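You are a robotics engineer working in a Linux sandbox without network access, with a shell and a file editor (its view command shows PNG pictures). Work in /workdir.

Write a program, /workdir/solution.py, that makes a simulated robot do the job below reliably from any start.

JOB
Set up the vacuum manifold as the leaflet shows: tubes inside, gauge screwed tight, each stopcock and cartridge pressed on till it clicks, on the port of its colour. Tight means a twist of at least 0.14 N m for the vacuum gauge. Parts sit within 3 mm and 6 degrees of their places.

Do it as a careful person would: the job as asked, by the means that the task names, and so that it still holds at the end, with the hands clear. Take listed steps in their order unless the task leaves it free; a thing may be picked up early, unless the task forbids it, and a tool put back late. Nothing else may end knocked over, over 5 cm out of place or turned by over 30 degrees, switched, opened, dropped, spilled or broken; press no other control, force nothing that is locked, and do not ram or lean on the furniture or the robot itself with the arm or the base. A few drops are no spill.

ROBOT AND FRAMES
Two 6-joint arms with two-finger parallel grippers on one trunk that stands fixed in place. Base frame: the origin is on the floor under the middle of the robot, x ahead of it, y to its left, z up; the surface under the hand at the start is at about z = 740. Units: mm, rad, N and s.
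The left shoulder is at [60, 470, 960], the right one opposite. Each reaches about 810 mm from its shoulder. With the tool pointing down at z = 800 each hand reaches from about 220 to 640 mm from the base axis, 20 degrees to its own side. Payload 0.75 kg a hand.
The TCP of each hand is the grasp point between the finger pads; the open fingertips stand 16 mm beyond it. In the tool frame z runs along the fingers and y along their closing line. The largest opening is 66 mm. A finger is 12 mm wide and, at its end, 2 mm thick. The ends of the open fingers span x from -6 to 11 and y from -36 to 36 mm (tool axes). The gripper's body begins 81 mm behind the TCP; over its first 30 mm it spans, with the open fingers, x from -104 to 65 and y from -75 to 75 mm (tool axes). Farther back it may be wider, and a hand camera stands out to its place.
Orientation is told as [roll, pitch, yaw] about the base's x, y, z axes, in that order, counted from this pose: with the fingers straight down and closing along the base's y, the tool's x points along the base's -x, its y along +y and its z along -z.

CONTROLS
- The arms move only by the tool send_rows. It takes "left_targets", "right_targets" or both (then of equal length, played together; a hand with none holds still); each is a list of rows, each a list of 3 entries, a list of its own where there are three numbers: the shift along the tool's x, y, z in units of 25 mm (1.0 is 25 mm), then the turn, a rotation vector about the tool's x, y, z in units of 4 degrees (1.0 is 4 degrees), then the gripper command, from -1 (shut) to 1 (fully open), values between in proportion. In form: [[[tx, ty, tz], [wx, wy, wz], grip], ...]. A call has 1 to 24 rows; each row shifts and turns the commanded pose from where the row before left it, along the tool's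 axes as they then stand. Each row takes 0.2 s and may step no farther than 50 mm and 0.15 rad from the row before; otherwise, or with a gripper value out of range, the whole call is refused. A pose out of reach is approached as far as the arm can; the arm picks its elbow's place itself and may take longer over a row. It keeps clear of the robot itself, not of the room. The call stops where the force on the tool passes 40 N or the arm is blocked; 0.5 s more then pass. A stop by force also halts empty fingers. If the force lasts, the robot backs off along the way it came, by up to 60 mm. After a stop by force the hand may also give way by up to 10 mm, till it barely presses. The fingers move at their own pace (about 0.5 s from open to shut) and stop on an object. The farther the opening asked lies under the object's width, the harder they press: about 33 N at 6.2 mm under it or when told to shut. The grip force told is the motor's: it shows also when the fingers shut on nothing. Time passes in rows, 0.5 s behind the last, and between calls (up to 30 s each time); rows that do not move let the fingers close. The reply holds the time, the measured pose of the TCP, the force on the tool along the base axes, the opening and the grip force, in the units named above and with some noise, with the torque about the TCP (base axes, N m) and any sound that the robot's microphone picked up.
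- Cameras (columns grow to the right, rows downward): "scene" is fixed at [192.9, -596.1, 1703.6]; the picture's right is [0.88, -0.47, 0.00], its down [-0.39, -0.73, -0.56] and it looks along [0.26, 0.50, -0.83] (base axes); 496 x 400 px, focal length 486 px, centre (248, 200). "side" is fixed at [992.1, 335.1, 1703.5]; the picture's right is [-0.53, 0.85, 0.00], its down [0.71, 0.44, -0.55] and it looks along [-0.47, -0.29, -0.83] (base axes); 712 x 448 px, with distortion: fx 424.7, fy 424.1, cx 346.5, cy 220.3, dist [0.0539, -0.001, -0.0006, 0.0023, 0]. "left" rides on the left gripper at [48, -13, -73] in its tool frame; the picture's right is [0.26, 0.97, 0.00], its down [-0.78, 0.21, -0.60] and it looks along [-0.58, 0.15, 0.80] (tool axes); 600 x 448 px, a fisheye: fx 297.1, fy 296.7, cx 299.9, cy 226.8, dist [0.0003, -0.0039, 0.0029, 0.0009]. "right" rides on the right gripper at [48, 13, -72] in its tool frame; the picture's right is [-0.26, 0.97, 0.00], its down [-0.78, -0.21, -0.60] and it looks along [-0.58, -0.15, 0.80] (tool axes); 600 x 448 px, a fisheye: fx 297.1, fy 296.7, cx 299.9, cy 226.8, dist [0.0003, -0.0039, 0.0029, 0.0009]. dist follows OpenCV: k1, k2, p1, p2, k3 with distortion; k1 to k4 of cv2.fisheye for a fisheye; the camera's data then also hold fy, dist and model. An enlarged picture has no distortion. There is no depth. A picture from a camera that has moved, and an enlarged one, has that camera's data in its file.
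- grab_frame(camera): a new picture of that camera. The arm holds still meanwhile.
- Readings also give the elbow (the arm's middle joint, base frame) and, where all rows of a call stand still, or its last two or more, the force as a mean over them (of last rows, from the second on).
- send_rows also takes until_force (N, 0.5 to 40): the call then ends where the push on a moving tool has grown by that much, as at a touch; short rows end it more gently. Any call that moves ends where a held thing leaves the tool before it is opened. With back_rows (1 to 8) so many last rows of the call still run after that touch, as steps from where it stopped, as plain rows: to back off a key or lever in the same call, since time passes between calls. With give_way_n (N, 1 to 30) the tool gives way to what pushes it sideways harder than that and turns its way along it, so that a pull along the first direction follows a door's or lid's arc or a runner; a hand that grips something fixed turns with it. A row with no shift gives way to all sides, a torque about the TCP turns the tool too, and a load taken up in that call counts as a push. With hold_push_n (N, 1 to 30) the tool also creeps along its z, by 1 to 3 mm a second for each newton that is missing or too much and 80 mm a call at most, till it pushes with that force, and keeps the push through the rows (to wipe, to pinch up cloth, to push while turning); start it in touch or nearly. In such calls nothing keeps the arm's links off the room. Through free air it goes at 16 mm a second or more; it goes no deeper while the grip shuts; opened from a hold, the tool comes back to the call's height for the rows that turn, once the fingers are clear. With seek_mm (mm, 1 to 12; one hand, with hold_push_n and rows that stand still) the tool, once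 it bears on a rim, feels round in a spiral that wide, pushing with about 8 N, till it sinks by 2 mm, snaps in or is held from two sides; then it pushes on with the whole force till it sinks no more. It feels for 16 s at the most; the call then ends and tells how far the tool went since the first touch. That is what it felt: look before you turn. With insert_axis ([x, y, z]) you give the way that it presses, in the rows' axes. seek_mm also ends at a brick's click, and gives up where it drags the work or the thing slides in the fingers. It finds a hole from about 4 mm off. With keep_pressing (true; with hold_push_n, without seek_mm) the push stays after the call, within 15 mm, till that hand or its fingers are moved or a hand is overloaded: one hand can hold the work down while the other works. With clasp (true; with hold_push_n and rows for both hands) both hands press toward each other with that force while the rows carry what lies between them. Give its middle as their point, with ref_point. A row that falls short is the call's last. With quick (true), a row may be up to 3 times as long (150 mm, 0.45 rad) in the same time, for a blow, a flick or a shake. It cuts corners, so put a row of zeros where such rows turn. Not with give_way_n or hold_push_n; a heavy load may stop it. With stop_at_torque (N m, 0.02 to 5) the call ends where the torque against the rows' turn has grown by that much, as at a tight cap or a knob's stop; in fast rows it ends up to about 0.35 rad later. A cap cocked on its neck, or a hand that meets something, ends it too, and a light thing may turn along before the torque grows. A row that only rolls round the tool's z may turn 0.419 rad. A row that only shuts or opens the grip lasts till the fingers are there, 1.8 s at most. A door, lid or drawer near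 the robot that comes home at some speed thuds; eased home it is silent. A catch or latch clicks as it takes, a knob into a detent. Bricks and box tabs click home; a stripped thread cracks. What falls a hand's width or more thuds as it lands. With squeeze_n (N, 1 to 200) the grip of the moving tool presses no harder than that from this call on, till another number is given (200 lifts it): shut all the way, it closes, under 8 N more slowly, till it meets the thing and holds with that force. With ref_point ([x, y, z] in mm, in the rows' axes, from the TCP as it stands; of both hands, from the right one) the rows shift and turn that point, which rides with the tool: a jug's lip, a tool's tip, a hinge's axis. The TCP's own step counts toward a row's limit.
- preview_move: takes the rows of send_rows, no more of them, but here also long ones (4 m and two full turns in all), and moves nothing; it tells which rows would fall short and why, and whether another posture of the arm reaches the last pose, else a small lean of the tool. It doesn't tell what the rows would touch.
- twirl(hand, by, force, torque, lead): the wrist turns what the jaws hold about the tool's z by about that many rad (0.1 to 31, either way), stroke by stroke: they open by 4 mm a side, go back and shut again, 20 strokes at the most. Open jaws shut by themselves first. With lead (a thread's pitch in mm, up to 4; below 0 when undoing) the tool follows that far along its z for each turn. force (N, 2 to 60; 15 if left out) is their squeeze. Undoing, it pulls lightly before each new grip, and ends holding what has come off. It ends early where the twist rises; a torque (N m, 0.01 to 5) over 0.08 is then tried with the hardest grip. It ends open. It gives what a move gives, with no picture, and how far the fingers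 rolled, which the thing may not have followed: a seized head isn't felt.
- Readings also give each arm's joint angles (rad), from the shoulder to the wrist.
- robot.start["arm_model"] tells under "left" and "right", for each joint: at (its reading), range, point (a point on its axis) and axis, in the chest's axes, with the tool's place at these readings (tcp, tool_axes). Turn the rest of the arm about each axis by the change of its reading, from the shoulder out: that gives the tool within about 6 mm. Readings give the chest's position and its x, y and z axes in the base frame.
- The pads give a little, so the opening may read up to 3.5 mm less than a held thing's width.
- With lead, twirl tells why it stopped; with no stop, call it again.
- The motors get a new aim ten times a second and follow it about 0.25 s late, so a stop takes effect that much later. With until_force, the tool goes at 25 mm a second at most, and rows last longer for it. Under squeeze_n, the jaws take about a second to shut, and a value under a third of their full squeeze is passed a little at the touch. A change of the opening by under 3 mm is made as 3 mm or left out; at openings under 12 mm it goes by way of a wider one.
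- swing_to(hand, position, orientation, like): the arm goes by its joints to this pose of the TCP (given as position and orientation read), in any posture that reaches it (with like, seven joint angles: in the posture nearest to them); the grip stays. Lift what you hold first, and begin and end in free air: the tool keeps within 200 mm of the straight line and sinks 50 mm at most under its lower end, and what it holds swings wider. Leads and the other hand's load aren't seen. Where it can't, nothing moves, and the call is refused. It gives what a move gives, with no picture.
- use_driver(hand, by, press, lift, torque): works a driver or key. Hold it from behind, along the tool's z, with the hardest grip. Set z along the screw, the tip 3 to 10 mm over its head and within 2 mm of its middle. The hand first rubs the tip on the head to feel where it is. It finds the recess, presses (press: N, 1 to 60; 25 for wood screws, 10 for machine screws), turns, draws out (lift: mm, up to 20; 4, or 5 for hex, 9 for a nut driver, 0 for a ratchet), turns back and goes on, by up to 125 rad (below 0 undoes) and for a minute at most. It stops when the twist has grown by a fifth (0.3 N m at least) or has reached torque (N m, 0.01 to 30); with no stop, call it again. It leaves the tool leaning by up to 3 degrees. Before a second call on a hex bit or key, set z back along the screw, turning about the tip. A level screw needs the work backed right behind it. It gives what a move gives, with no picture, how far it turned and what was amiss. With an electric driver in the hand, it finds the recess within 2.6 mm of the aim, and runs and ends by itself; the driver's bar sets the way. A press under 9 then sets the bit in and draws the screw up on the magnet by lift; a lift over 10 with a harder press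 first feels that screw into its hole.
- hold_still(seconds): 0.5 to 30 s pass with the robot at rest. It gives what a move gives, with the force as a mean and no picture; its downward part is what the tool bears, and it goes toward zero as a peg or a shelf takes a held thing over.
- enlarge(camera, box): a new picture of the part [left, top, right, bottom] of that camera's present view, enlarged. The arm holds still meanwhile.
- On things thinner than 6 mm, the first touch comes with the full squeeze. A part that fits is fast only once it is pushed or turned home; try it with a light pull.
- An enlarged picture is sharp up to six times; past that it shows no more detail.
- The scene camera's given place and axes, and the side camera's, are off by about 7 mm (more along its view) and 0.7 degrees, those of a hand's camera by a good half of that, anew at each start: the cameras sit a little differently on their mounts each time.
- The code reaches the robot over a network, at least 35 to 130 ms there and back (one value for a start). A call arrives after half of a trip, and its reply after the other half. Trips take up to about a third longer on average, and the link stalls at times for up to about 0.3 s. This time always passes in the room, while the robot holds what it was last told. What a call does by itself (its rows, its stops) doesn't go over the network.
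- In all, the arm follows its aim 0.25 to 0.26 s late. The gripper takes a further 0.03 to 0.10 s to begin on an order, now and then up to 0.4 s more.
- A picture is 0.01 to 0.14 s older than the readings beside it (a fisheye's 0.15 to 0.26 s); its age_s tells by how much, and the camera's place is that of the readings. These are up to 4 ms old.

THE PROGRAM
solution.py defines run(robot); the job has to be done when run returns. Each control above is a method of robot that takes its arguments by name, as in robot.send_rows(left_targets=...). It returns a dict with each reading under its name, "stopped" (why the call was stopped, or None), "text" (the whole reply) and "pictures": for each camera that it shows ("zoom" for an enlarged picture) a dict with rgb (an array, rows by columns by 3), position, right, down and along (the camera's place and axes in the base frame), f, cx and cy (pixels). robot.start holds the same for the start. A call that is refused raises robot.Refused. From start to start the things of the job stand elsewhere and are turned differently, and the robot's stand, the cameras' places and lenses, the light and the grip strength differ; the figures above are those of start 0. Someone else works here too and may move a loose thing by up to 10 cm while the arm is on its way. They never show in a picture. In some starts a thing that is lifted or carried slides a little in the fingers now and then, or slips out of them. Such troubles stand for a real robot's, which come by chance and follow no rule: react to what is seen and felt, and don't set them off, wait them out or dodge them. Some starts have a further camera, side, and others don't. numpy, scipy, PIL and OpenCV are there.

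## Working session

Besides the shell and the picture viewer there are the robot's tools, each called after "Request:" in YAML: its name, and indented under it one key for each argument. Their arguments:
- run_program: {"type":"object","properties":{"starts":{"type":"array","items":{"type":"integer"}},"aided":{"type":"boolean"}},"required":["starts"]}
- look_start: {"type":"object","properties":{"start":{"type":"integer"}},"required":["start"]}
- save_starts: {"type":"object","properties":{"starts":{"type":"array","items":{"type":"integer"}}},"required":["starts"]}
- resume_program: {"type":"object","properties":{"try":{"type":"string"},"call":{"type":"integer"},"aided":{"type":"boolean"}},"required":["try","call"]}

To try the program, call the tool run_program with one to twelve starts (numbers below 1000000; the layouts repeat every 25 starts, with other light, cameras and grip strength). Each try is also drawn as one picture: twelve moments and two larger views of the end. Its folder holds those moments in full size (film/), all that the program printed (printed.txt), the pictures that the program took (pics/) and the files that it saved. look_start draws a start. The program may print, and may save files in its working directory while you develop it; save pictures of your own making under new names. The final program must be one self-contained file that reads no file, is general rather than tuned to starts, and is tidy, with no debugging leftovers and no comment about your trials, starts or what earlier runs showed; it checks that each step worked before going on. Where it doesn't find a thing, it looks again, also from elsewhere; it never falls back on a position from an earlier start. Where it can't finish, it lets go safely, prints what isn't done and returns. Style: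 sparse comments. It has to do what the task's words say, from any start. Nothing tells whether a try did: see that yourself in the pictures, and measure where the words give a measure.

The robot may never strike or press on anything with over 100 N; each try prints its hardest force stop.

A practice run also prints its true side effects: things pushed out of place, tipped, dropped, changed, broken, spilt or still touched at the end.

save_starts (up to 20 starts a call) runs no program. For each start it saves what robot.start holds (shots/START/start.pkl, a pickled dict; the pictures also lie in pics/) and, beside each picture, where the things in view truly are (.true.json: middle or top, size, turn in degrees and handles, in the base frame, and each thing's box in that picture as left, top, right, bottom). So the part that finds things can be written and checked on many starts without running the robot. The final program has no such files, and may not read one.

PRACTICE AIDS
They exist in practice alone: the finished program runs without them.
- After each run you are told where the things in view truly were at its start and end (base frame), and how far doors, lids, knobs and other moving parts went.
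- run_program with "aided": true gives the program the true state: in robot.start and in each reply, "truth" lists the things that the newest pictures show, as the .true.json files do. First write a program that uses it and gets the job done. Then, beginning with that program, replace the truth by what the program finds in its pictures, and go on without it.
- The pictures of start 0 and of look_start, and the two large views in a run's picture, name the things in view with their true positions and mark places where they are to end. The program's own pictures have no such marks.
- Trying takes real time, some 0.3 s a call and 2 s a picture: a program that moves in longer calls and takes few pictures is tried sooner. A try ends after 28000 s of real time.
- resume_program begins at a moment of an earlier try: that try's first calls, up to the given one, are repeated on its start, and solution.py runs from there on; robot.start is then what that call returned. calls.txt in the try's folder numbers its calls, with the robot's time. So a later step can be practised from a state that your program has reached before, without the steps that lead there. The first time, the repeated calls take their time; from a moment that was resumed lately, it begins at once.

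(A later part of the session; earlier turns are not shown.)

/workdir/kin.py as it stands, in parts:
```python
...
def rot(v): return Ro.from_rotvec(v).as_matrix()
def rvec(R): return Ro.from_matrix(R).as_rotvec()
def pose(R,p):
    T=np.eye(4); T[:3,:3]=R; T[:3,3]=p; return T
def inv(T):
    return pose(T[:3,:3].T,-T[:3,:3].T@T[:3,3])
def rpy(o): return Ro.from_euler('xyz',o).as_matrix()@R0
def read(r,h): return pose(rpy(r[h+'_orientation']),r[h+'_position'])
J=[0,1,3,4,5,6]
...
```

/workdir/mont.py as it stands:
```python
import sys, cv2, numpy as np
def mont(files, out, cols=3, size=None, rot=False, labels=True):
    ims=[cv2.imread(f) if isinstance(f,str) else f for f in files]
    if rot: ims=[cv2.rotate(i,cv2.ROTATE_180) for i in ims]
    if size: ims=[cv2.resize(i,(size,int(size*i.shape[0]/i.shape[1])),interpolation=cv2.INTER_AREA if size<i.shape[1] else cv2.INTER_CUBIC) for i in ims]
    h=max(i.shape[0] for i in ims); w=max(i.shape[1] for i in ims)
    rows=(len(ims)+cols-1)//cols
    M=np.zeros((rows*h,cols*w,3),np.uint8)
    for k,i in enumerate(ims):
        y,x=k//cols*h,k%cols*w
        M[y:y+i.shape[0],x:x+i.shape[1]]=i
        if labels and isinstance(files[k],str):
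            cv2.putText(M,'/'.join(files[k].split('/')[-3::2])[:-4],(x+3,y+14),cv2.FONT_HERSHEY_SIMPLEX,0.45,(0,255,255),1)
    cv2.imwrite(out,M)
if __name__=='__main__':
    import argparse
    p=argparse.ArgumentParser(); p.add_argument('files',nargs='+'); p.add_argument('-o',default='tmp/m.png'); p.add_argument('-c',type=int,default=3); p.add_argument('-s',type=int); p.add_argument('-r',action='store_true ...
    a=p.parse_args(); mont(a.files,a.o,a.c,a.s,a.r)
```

View /workdir/tmp/a.png

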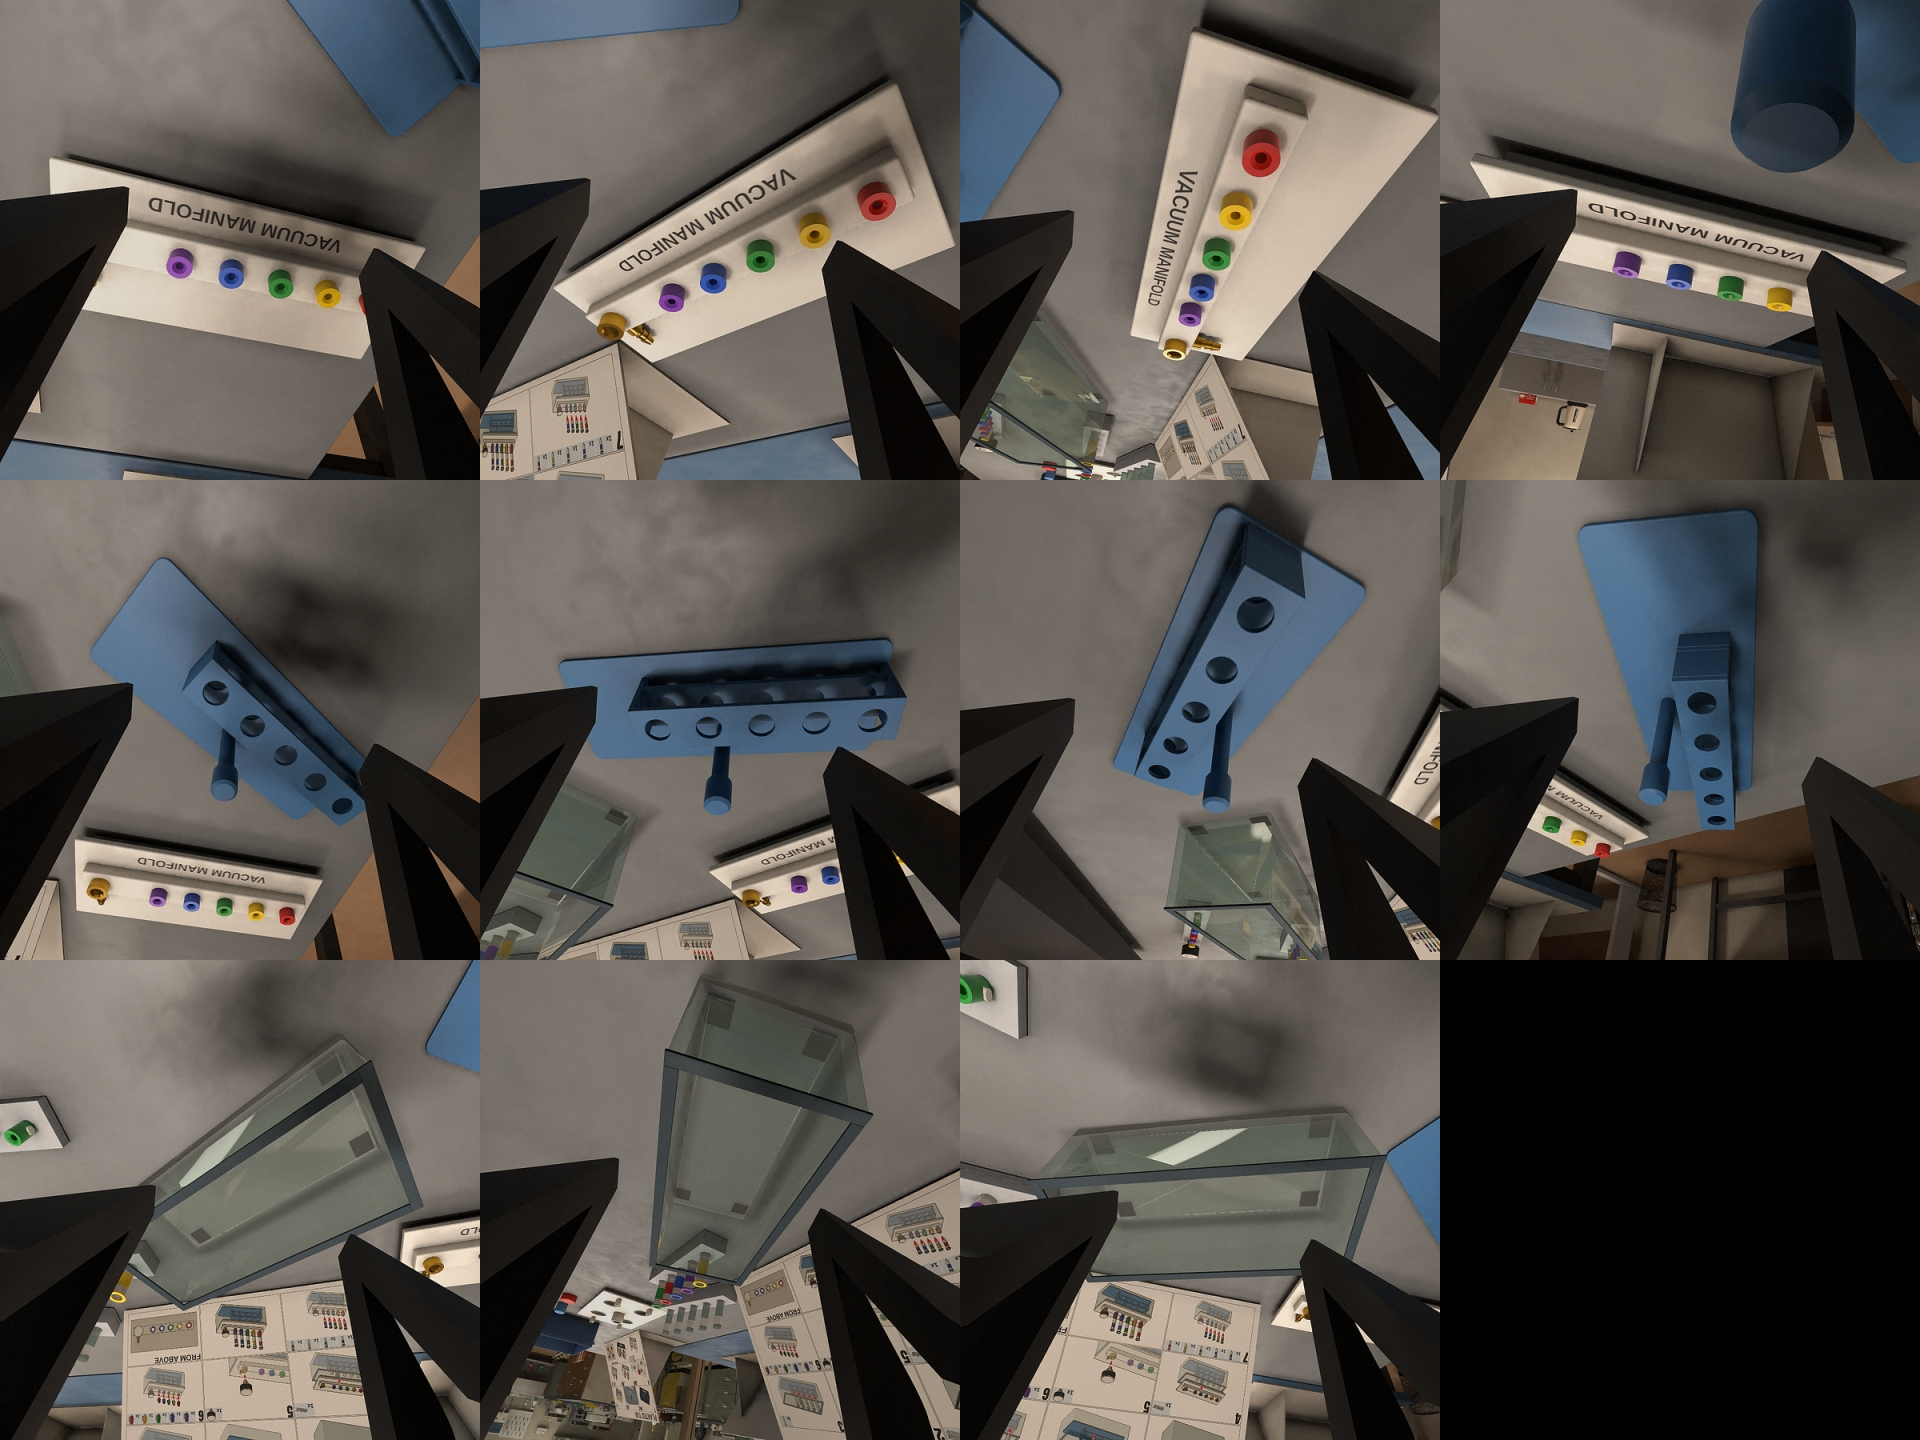

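View /workdir/tmp/b.png

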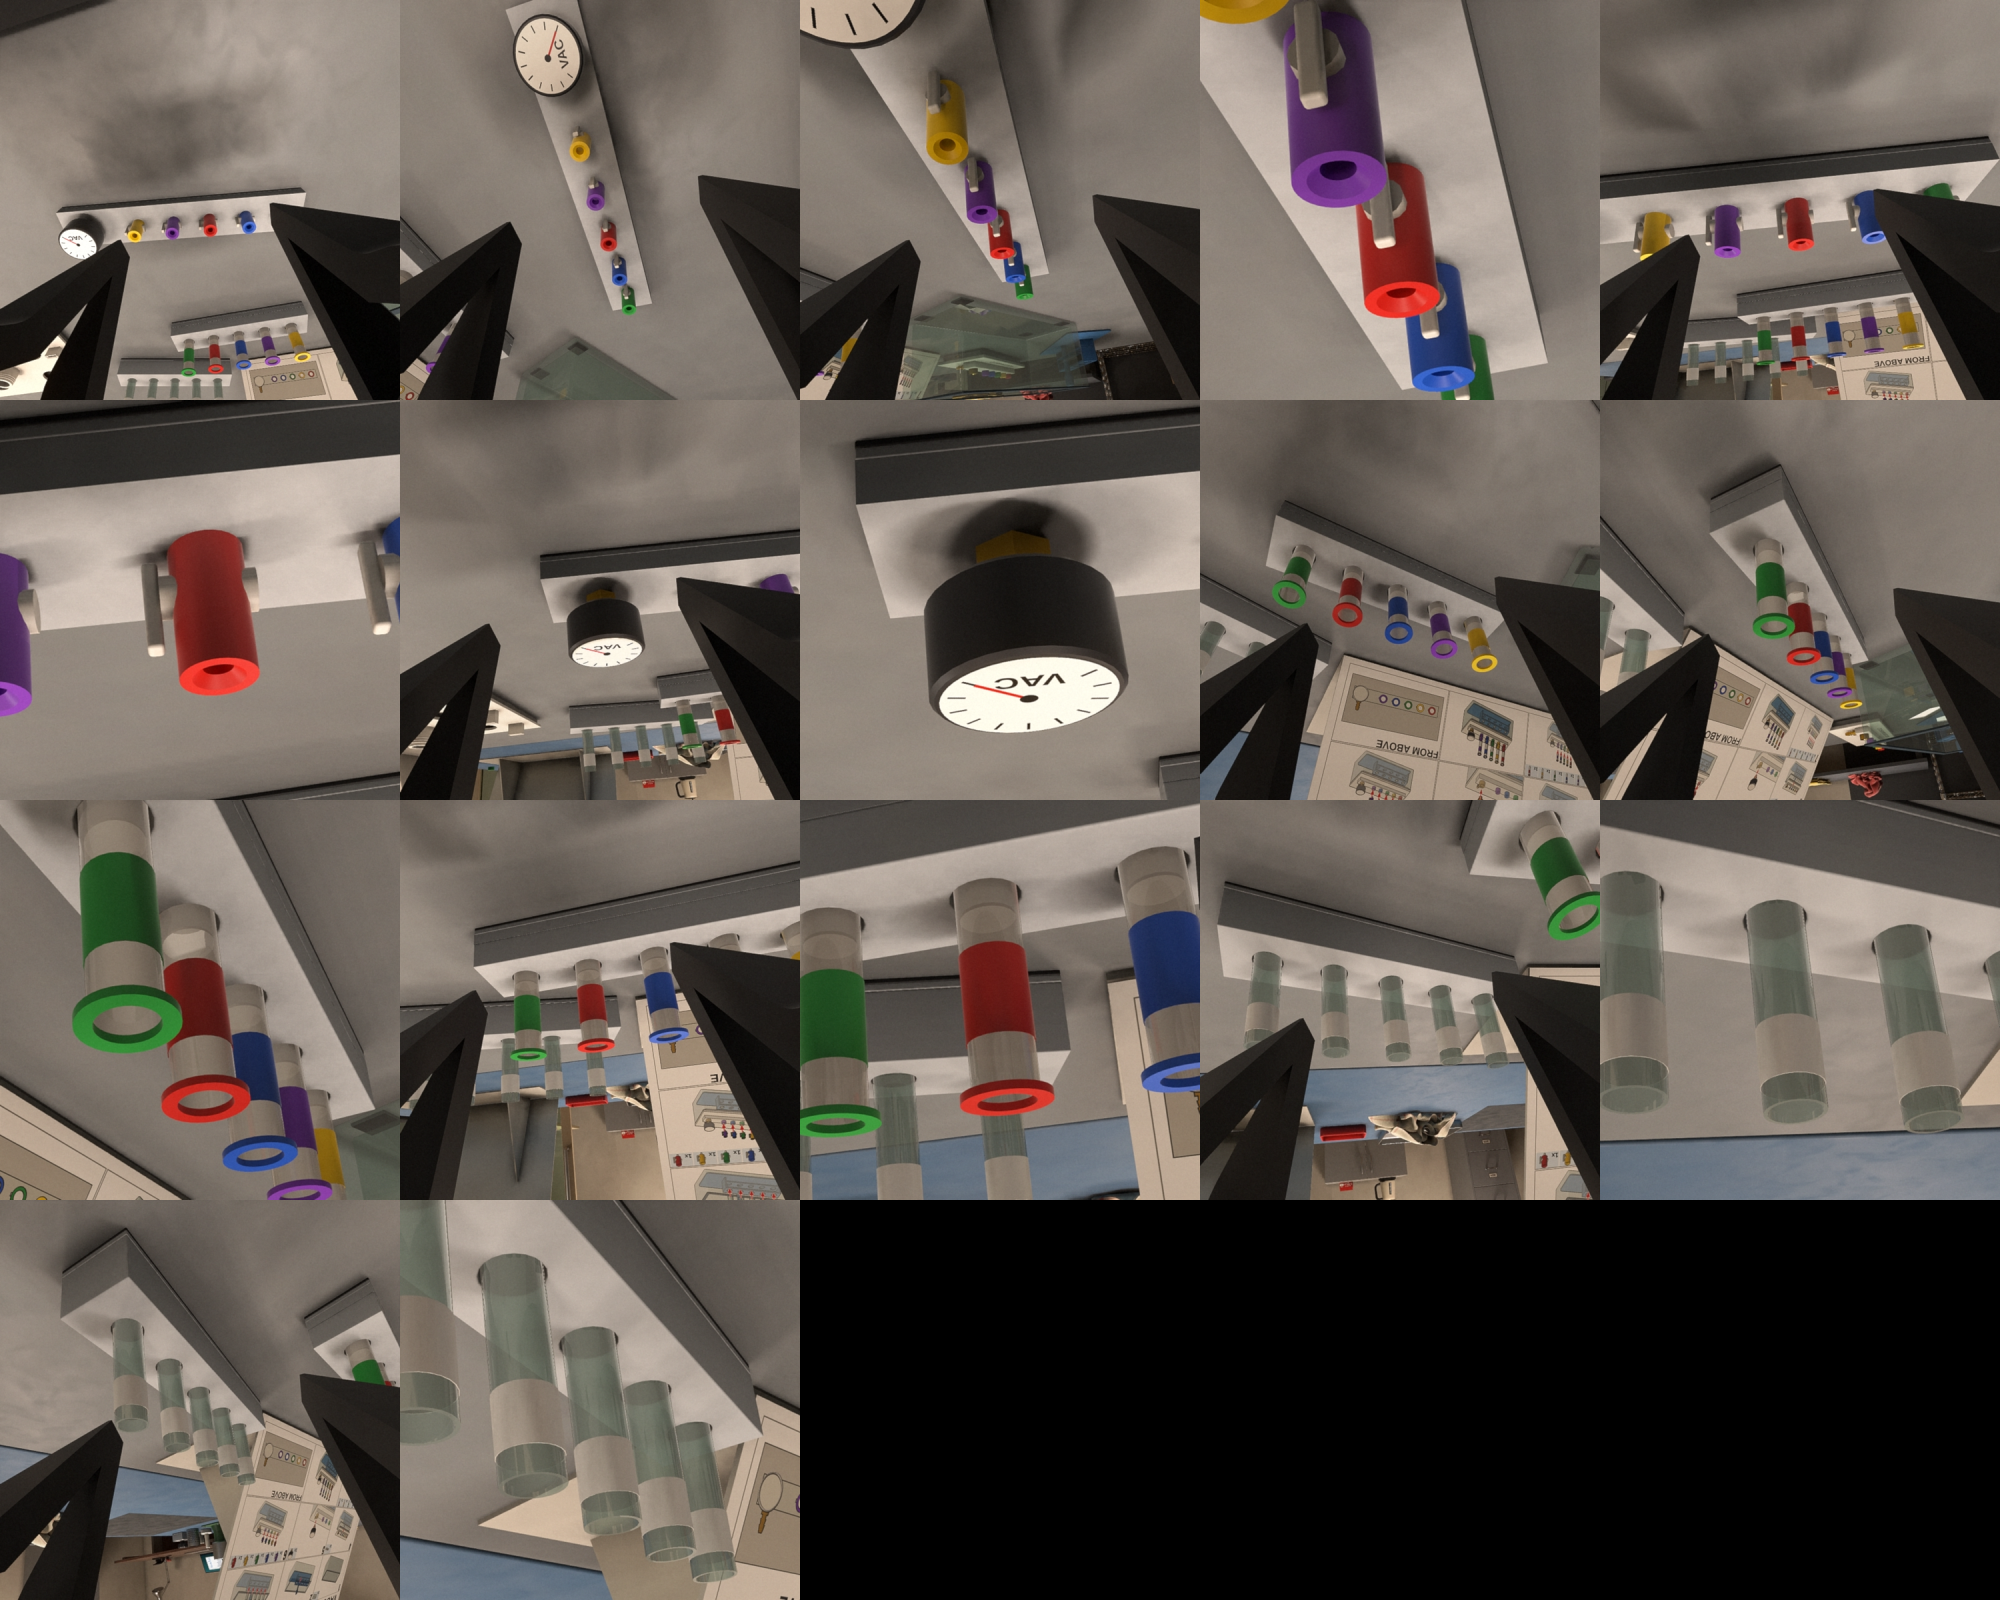

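View /workdir/runs/006_start0/film.png

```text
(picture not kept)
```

```bash
cd /workdir; cat > t.py <<'EOF'
import json, cv2, numpy as np
from kin import *
def load(f):
    d=json.load(open(f+'.json')); d={k:np.array(v) if isinstance(v,list) else v for k,v in d.items()}; d['bgr']=cv2.imread(f+'.png'); return d
def proj(p,P):
    d=P-p['position']; z=d@p['along']
    return np.stack([p['cx']+p['f']*(d@p['right'])/z,p['cy']+p['f']*(d@p['down'])/z],-1)
def rect(p,c,yaw,z,w=300,h=160,s=4):
    xs=(np.arange(w*s)/s-w/2); ys=-(np.arange(h*s)/s-h/2)
    X,Y=np.meshgrid(xs,ys); R=rot([0,0,np.radians(yaw)])
    P=np.stack([X,Y,0*X],-1)@R.T+[c[0],c[1],z]
    uv=proj(p,P).astype(np.float32)
    im=cv2.remap(p['bgr'],uv[...,0],uv[...,1],cv2.INTER_CUBIC)
    for x in range(-140,141,20):
        u=int((x+w/2)*s); cv2.line(im,(u,0),(u,h*s),(0,255,255) if x else (0,0,255),1); cv2.putText(im,str(x),(u+2,12),0,0.4,(255,255,255))
    for y in range(-60,61,20):
        v=int((h/2-y)*s); cv2.line(im,(0,v),(w*s,v),(0,255,255) if y else (0,0,255),1); cv2.putText(im,str(y),(2,v-2),0,0.4,(255,255,255))
    return im
P='runs/003_start0/pics/'
a=rect(load(P+'019_zoom'),(621,362),-88,787)
b=rect(load(P+'020_zoom'),(404,356),-118,795)
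cv2.imwrite('tmp/a.png',np.vstack([a,b]))
EOF
python3 t.py
```

```text
(no output)
```

View /workdir/tmp/a.png

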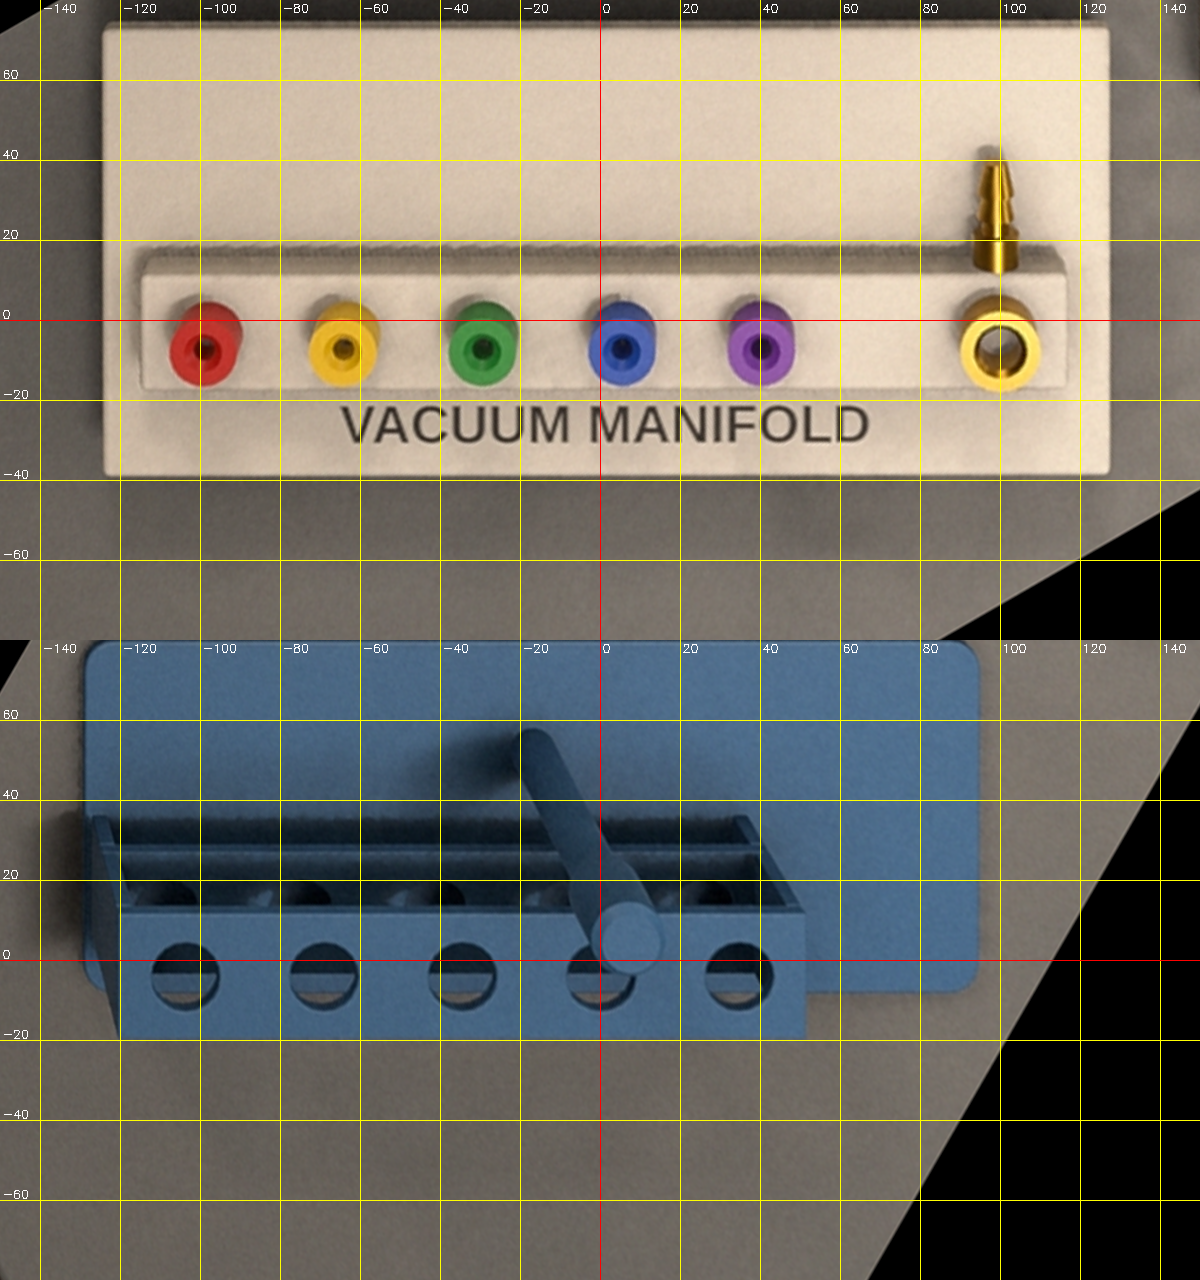

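```bash
cd /workdir; cat > vis.py <<'EOF'
import numpy as np, cv2
from kin import *
def unit(v): return v/np.linalg.norm(v,axis=-1,keepdims=True)
def apply(T,P): return np.asarray(P,float)@T[:3,:3].T+T[:3,3]
def twist(x): return pose(rot(x[3:]),x[:3])
class View:
    def __init__(s,pic):
        s.pic=pic
        s.T=pose(Ro.from_matrix(np.c_[pic['right'],pic['down'],pic['along']]).as_matrix(),pic['position'])
        s.rgb=pic['rgb'].astype(np.float32)
        s.h,s.w=s.rgb.shape[:2]
        s.f=pic['f']; s.c=np.array([pic['cx'],pic['cy']])-0.5
        s.img=cv2.GaussianBlur(np.sqrt(s.rgb*255),(0,0),0.7)
        s.mask=np.zeros((s.h,s.w),bool)
    def project(s,P):
        p=s.pic
        if p.get('model')=='fisheye':
            r=np.hypot(P[...,0],P[...,1])+1e-9; t=np.arctan2(r,P[...,2]); k=p['dist']
            g=t*(1+k[0]*t**2+k[1]*t**4+k[2]*t**6+k[3]*t**8)/r
            return P[...,:2]*g[...,None]*[p['f'],p['fy']]+s.c
        return P[...,:2]/np.maximum(P[...,2:],1e-3)*s.f+s.c
    def sample(s,uv,img=None):
        uv=uv.astype(np.float32)
        return cv2.remap(s.img if img is None else img,uv[...,0],uv[...,1],cv2.INTER_LINEAR,borderMode=cv2.BORDER_REPLICATE)
    def inside(s,uv,m=3):
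        ok=(uv[:,0]>m)&(uv[:,0]<s.w-1-m)&(uv[:,1]>m)&(uv[:,1]<s.h-1-m)
        i=uv[ok].round().astype(int); ok[ok]=~s.mask[i[:,1],i[:,0]]
        return ok
class Shape:
    def __init__(s):
        s.P=[];s.D=[];s.tag=[];s.boxes=[];s.cyls=[];s.sil=[]
    def add(s,P,D,tag):
        s.P.append(P);s.D.append(D);s.tag+= [tag]*len(P); return s
    def line(s,a,b,n,tag=''):
        a,b=np.array(a,float),np.array(b,float); t=(np.arange(n)+.5)[:,None]/n
        return s.add(a+(b-a)*t,np.tile(unit(b-a),(n,1)),tag)
    def ring(s,x,y,z,r,n=24,tag=''):
        a=(np.arange(n)+.5)*2*np.pi/n; c,d=np.cos(a),np.sin(a)
        return s.add(np.c_[x+r*c,y+r*d,z+0*a],np.c_[-d,c,0*a],tag)
    def rect(s,x0,x1,y0,y1,z,n=(30,14),m=0,tag=''):
        s.line((x0+m,y0,z),(x1-m,y0,z),n[0],tag);s.line((x1,y0+m,z),(x1,y1-m,z),n[1],tag)
        s.line((x1-m,y1,z),(x0+m,y1,z),n[0],tag);return s.line((x0,y1-m,z),(x0,y0+m,z),n[1],tag)
    def posts(s,x0,x1,y0,y1,z0,z1,n=4,tag=''):
        for x in (x0,x1):
            for y in (y0,y1): s.line((x,y,z0),(x,y,z1),n,tag)
    def box(s,*b): s.boxes.append(b)
    def cyl(s,x,y,z0,z1,r,n=6,solid=True,tag=''):
        if solid: s.cyls.append((x,y,z0,z1,r))
        if n: s.sil.append((x,y,z0,z1,r,n,tag))
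    def edges(s,eye):
        P=list(s.P);D=list(s.D);tag=list(s.tag)
        for x,y,z0,z1,r,n,tg in s.sil:
            d=eye[:2]-(x,y); L=np.hypot(*d); a0=np.arctan2(d[1],d[0]); da=np.arccos(min(r/L,1))
            for sg in (1,-1):
                a=a0+sg*da; z=z0+(z1-z0)*(np.arange(n)+.5)/n
                P.append(np.c_[0*z+x+r*np.cos(a),0*z+y+r*np.sin(a),z]); D.append(np.tile([0,0,sg],(n,1))); tag+=[tg]*n
        return np.vstack(P),np.vstack(D),np.array(tag)
    def hidden(s,P,eye,e=0.25):
        d=eye-P; d=np.where(np.abs(d)<1e-9,1e-9,d); out=np.zeros(len(P),bool)
        for x0,x1,y0,y1,z0,z1 in s.boxes:
            a=(np.array([x0,y0,z0])+e-P)/d; b=(np.array([x1,y1,z1])-e-P)/d
            out|=np.maximum(np.minimum(a,b).max(1),0)<np.minimum(np.maximum(a,b).min(1),1)
        for x,y,z0,z1,r in s.cyls:
            o=P[:,:2]-(x,y); A=(d[:,:2]**2).sum(1); B=(o*d[:,:2]).sum(1); disc=B*B-A*((o*o).sum(1)-(r-e)**2)
            q=np.sqrt(np.maximum(disc,0)); a=(z0+e-P[:,2])/d[:,2]; b=(z1-e-P[:,2])/d[:,2]
            out|=(disc>0)&(np.maximum(np.maximum((-B-q)/A,np.minimum(a,b)),0)<np.minimum(np.minimum((-B+q)/A,np.maximum(a,b)),1))
        return out
def visible(v,S,X):
    eye=inv(X)[:3,3]; P,D,tag=S.edges(eye)
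    Pc=apply(X,P); uv=v.project(Pc)
    ok=(Pc[:,2]>5)&v.inside(uv)&~S.hidden(P,eye)
    t=unit(v.project(apply(X,P+D*0.05))-uv+1e-12)
    return P,uv,np.c_[t[:,1],-t[:,0]],ok,tag
def measure(v,uv,n,L,floor=2.0):
    k=np.arange(-L-1,L+2.)
    t=np.c_[-n[:,1],n[:,0]]
    pr=sum(v.sample(uv[:,None]+k[None,:,None]*n[:,None]+o*t[:,None]) for o in (-1.5,0,1.5))/3
    g=np.linalg.norm(pr[:,2:]-pr[:,:-2],axis=-1)/2
    k=k[1:-1]
    pk=(g[:,1:-1]>=g[:,:-2])&(g[:,1:-1]>g[:,2:])&(g[:,1:-1]>floor)
    sc=np.where(pk,np.sqrt(g[:,1:-1])*np.exp(-(k[1:-1]/L)**2),0)
    i=sc.argmax(1)+1; r=np.arange(len(uv))
    a,b,c=g[r,i-1],g[r,i],g[r,i+1]
    off=k[i]+0.5*(a-c)/np.minimum(a-2*b+c,-1e-6)
    return off,np.where(sc.max(1)>0,b,0)
def fit(v,S,X,sig=(20,0.1),Ls=(16,12,8,8,5,5,3,3)):
    X0=X.copy(); W=np.diag([1/sig[0]**2]*3+[1/sig[1]**2]*3)
    for L in Ls:
        P,uv,n,ok,tag=visible(v,S,X); P,uv,n=P[ok],uv[ok],n[ok]
        off,g=measure(v,uv,n,L); tg=uv+off[:,None]*n
        for _ in range(3):
            base=v.project(apply(X,P)); r=((tg-base)*n).sum(1)
            Jm=np.stack([((v.project(apply(X@twist(e*1e-4),P))-base)*n).sum(1)/1e-4 for e in np.eye(6)],1)
            c=max(L/4,0.6); w=(g>0)/(1+(r/c)**2)**2/c**2
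            E=inv(X0)@X; x=np.r_[E[:3,3],rvec(E[:3,:3])]
            X=X@twist(np.linalg.solve(Jm.T@(w[:,None]*Jm)+W,Jm.T@(w*r)-W@x))
    return X,np.mean((g>0)&(np.abs(r)<1))
def shift_search(v,S,X,R=70,step=3):
    gx=cv2.Sobel(v.img,-1,1,0)/8; gy=cv2.Sobel(v.img,-1,0,1)/8
    maps=[]
    for a in np.arange(8)*np.pi/8:
        g=np.linalg.norm(gx*np.cos(a)+gy*np.sin(a),axis=-1)-np.linalg.norm(-gx*np.sin(a)+gy*np.cos(a),axis=-1)
        m=cv2.GaussianBlur(cv2.dilate(np.clip(g/6,0,1),np.ones((5,5))),(0,0),2.5); maps.append(m-cv2.blur(m,(41,41)))
    maps=np.pad(np.array(maps),((0,0),(R+2,R+2),(R+2,R+2)))
    res=[]
    ax=unit(X[:3,3])
    for roll in np.radians([-6,-4,-2,0,2,4,6]):
      for sc in (0.94,0.97,1,1.03,1.06):
        Y=pose(rot(ax*roll),[0,0,0])@X; Y[:3,3]*=sc
        P,uv,n,ok,tag=visible(v,S,Y); uv=uv[ok].round().astype(int)+R+2; b=np.round(np.arctan2(n[ok,1],n[ok,0])/np.pi*8).astype(int)%8
        acc=0
        for (x,y),k in zip(uv,b): acc=acc+maps[k,y-R:y+R+1:step,x-R:x+R+1:step]
        j,i=np.unravel_index(acc.argmax(),acc.shape); d=np.array([i,j])*step-R
        c=np.r_[(uv.mean(0)-R-2-v.c)/v.f,1]; a,b=unit(c),unit(c+np.r_[d/v.f,0])
        res.append((acc.max(),pose(rot(np.cross(a,b)),[0,0,0])@Y))
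    res.sort(key=lambda t:-t[0])
    return max((fit(v,S,Y) for _,Y in res[:6]),key=lambda t:t[1])
def draw(v,S,X,im=None,k=1):
    if im is None: im=cv2.resize(v.rgb[...,::-1].astype(np.uint8),None,fx=k,fy=k,interpolation=cv2.INTER_CUBIC)
    P,uv,n,ok,tag=visible(v,S,X); uv,n=uv[ok],n[ok]
    if not len(uv): return im
    off,g=measure(v,uv,n,3)
    for p,o,gg in zip(uv,off,g):
        cv2.circle(im,tuple((((p+.5)*k-.5)*16).astype(int)),20,(0,255,0) if gg>0 and abs(o)<1 else (0,0,255),-1,cv2.LINE_AA,4)
    return im
EOF
cat > models.py <<'EOF'
from vis import *
LID=dict(L=130,W=58,zt=22,y=-13,zb=37,bl=116,bw=14.5,by=-13,zp=47,rp=8.3,x0=-100,pitch=35,xg=100,rg=10,zg=47,rf=4.7,ri=6.5,zu=10)
def lid(p):
    s=Shape(); g=lambda k:p[k]
    s.rect(-g('L'),g('L'),-g('W'),g('W'),g('zt'),m=4,tag='plate'); s.box(-g('L'),g('L'),-g('W'),g('W'),g('zu'),g('zt'))
    s.rect(-g('bl'),g('bl'),g('by')-g('bw'),g('by')+g('bw'),g('zb'),(30,4),m=3,tag='bar'); s.box(-g('bl'),g('bl'),g('by')-g('bw'),g('by')+g('bw'),g('zt'),g('zb'))
    for i in range(5):
        x=g('x0')+i*g('pitch')
        s.ring(x,g('y'),g('zp'),g('rp'),tag='pt'); s.ring(x,g('y'),g('zb'),g('rp'),tag='pb'); s.cyl(x,g('y'),g('zb'),g('zp'),g('rp'),3,tag='ps'); s.ring(x,g('y'),g('zp'),g('rf'),16,tag='pf')
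    s.ring(g('xg'),g('y'),g('zg'),g('rg'),tag='gt'); s.ring(g('xg'),g('y'),g('zb'),g('rg'),tag='gb'); s.cyl(g('xg'),g('y'),g('zb'),g('zg'),g('rg'),3);s.ring(g('xg'),g('y'),g('zg'),g('ri'),16,tag='gi')
    return s
CAR=dict(L=119,W=47,t=3,x0=-100,pitch=35,y=-13,rh=8.7,zt=55,xa=-117,xb=57,w=16,px=-5,py=15,rk=8,zk=92,zk0=72,rs=5,zk1=89,rk1=6)
def carrier(p):
    s=Shape(); g=lambda k:p[k]
    s.rect(-g('L'),g('L'),-g('W'),g('W'),g('t'),m=9,tag='base'); s.box(-g('L'),g('L'),-g('W'),g('W'),0,g('t'))
    b=(g('xa'),g('xb'),g('y')-g('w'),g('y')+g('w'))
    s.rect(*b,g('zt'),(30,6),tag='top'); s.box(*b,g('t'),g('zt')); s.posts(*b,g('t'),g('zt'),5,tag='posts')
    for i in range(5): s.ring(g('x0')+i*g('pitch'),g('y'),g('zt'),g('rh'),tag='hole')
    s.cyl(g('px'),g('py'),g('zk0'),g('zk1'),g('rk'),6,tag='knob'); s.cyl(g('px'),g('py'),g('t'),g('zk0')-4,g('rs'),10,tag='stem')
    s.ring(g('px'),g('py'),g('zk'),g('rk1'),tag='cap')
    return s
TANK=dict(L=130,W=58,l=122,w=50,z=105,zb=103,z0=2,fx=112,fy=40,fs=8,zf=1)
def tank(p):
    s=Shape(); g=lambda k:p[k]
    s.rect(-g('L'),g('L'),-g('W'),g('W'),g('z'),tag='out'); s.rect(-g('l'),g('l'),-g('w'),g('w'),g('z'),tag='in')
    s.posts(-g('L'),g('L'),-g('W'),g('W'),g('z0'),g('zb'),8,tag='post')
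    for a in (-1,1):
        for b in (-1,1):
            s.rect(a*g('fx')-g('fs'),a*g('fx')+g('fs'),b*g('fy')-g('fs'),b*g('fy')+g('fs'),g('zf'),(3,3),tag='foot')
    return s
SR=dict(xa=-100,xb=170,w=20,h=16,r=7,zt=42,rf=4.5,xg=135,rg=21,zg=50,zg0=28,rd=19,zd=51,pitch=40)
def srack(p):
    s=Shape(); g=lambda k:p[k]
    b=(g('xa'),g('xb'),-g('w'),g('w'))
    s.rect(*b,g('h'),(30,6),tag='top'); s.rect(*b,0,(30,6),tag='bot'); s.box(*b,0,g('h'))
    for i in range(5):
        x=(i-2)*g('pitch')
        s.ring(x,0,g('zt'),g('r'),tag='st'); s.cyl(x,0,g('h'),g('zt'),g('r'),5,tag='ss'); s.ring(x,0,g('h'),g('r'),tag='sb')
    s.ring(g('xg'),0,g('zd'),g('rd'),36,tag='dial'); s.cyl(g('xg'),0,g('zg0'),g('zg'),g('rg'),5,tag='gs'); s.ring(g('xg'),0,g('zg0'),g('rg'),36,tag='gb')
    return s
CR=dict(L=102,w=20,h=30,rf=10.5,zt=80,zu=78,ri=6.5,r=7.5,z0=42,z1=64,pitch=40)
def crack(p):
    s=Shape(); g=lambda k:p[k]
    b=(-g('L'),g('L'),-g('w'),g('w'))
    s.rect(*b,g('h'),(30,6),tag='top'); s.rect(*b,0,(30,6),tag='bot'); s.box(*b,0,g('h')); s.posts(*b,0,g('h'))
    for i in range(5):
        x=(i-2)*g('pitch')
        s.ring(x,0,g('zt'),g('rf'),tag='ft'); s.ring(x,0,g('zu'),g('rf'),tag='fu'); s.ring(x,0,g('zt'),g('ri'),tag='fi'); s.cyl(x,0,g('zu'),g('zt'),g('rf'),0)
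        s.cyl(x,0,g('z0'),g('z1'),g('r'),6,tag='bs'); s.ring(x,0,g('z0'),g('r'),tag='b0'); s.ring(x,0,g('z1'),g('r'),tag='b1'); s.cyl(x,0,g('h'),g('zu'),g('r'),0)
    return s
TR=dict(L=102,w=20,h=35,r=8,zt=90,z0=64,z1=80,rh=8.8,pitch=40)
def track(p):
    s=Shape(); g=lambda k:p[k]
    b=(-g('L'),g('L'),-g('w'),g('w'))
    s.rect(*b,g('h'),(30,6),tag='top'); s.rect(*b,0,(30,6),tag='bot'); s.box(*b,0,g('h')); s.posts(*b,0,g('h'))
    for i in range(5):
        x=(i-2)*g('pitch')
        s.ring(x,0,g('zt'),g('r'),tag='tt'); s.cyl(x,0,g('h'),g('zt'),g('r'),10,tag='ts'); s.ring(x,0,g('z0'),g('r'),tag='b0'); s.ring(x,0,g('z1'),g('r'),tag='b1')
    return s
def place(x,y,yaw,z=740): return pose(rot([0,0,np.radians(yaw)]),[x,y,z])
EOF
cat > t.py <<'EOF'
import pickle
from models import *
from mont import mont
np.set_printoptions(precision=2,suppress=True,linewidth=200)
s,log=pickle.load(open('runs/006_start0/log.pkl','rb'))
sets=[(lid(LID),place(621,362,-88),range(0,5)),(carrier(CAR),place(404,356,-118),range(4,8)),(tank(TANK),place(463,67,-68),range(8,11)),
(srack(SR),place(357,-212,-98),range(11,16)),(crack(CR),place(557,-203,-89),range(16,19)),(track(TR),place(663,-336,-104),range(19,21))]
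ims=[];out=[]
for k,(S,W,ids) in enumerate(sets):
  for i in ids:
    v=View(log[i][3][1]); X0=inv(v.T)@W
    X,sc=shift_search(v,S,X0)
    Tc=W@inv(X); print(k,i,round(sc,2),Tc[:3,3]-v.T[:3,3],np.degrees(rvec(Tc[:3,:3]@v.T[:3,:3].T)))
    ims.append(draw(v,S,X)); out.append((k,i,X))
pickle.dump(out,open('tmp/init.pkl','wb'))
mont(ims[:12],'tmp/a.png',cols=4,size=480);mont(ims[12:],'tmp/b.png',cols=4,size=480)
EOF
time python3 t.py
```

```text
0 0 0.58 [ 1.97 -7.    1.03] [0.81 0.49 2.37]
0 1 0.72 [1.29 0.75 0.52] [-0.48  1.05  1.42]
0 2 0.76 [1.75 0.09 0.41] [0.26 2.03 1.56]
0 3 0.53 [ 0.71 -5.71  0.77] [-1.54 -0.13  1.19]
0 4 0.81 [-0.08 -1.05  3.78] [-0.25  0.25  1.65]
1 4 0.78 [13.22 -8.17 15.55] [0.93 3.55 1.86]
1 5 0.69 [10.4  -6.05 16.65] [1.36 4.09 1.72]
1 6 0.73 [ 7.71 -5.29 11.63] [2.94 3.83 1.84]
1 7 0.75 [ 8.29 -9.03  4.89] [0.96 1.28 1.79]
2 8 0.55 [ 1.01 -0.79  6.49] [-0.84  1.54  2.04]
2 9 0.69 [-0.12  2.11  1.4 ] [-0.9   2.09  1.6 ]
2 10 0.57 [ 0.26 -2.25  6.32] [-1.    0.89  2.21]
3 11 0.51 [-4.49 -7.93  4.91] [ 1.77 -0.73  3.62]
3 12 0.61 [-1.28 -8.83 -3.91] [ 1.59 -1.53  2.58]
3 13 0.6 [-5.54 -9.43  0.09] [-1.36 -3.21  1.85]
3 14 0.6 [-9.48 -3.85  1.33] [-1.84 -0.51  2.05]
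3 15 0.35 [-7.66 -6.28  4.42] [-0.75 -0.05  3.14]
4 16 0.7 [-6.08 -1.9   2.83] [-0.4  -1.44  2.24]
4 17 0.67 [ -4.75 -11.36   6.29] [-1.76 -1.57  1.48]
4 18 0.54 [-11.83  -0.91  -3.15] [-2.38 -1.15  1.64]
5 19 0.49 [-13.83  -0.16 -14.07] [-2.11 -5.6   2.17]
5 20 0.51 [-3.78 -7.14  9.1 ] [-1.11 -0.08  1.45]
real	0m9.237s
user	0m8.895s
sys	0m0.499s
```

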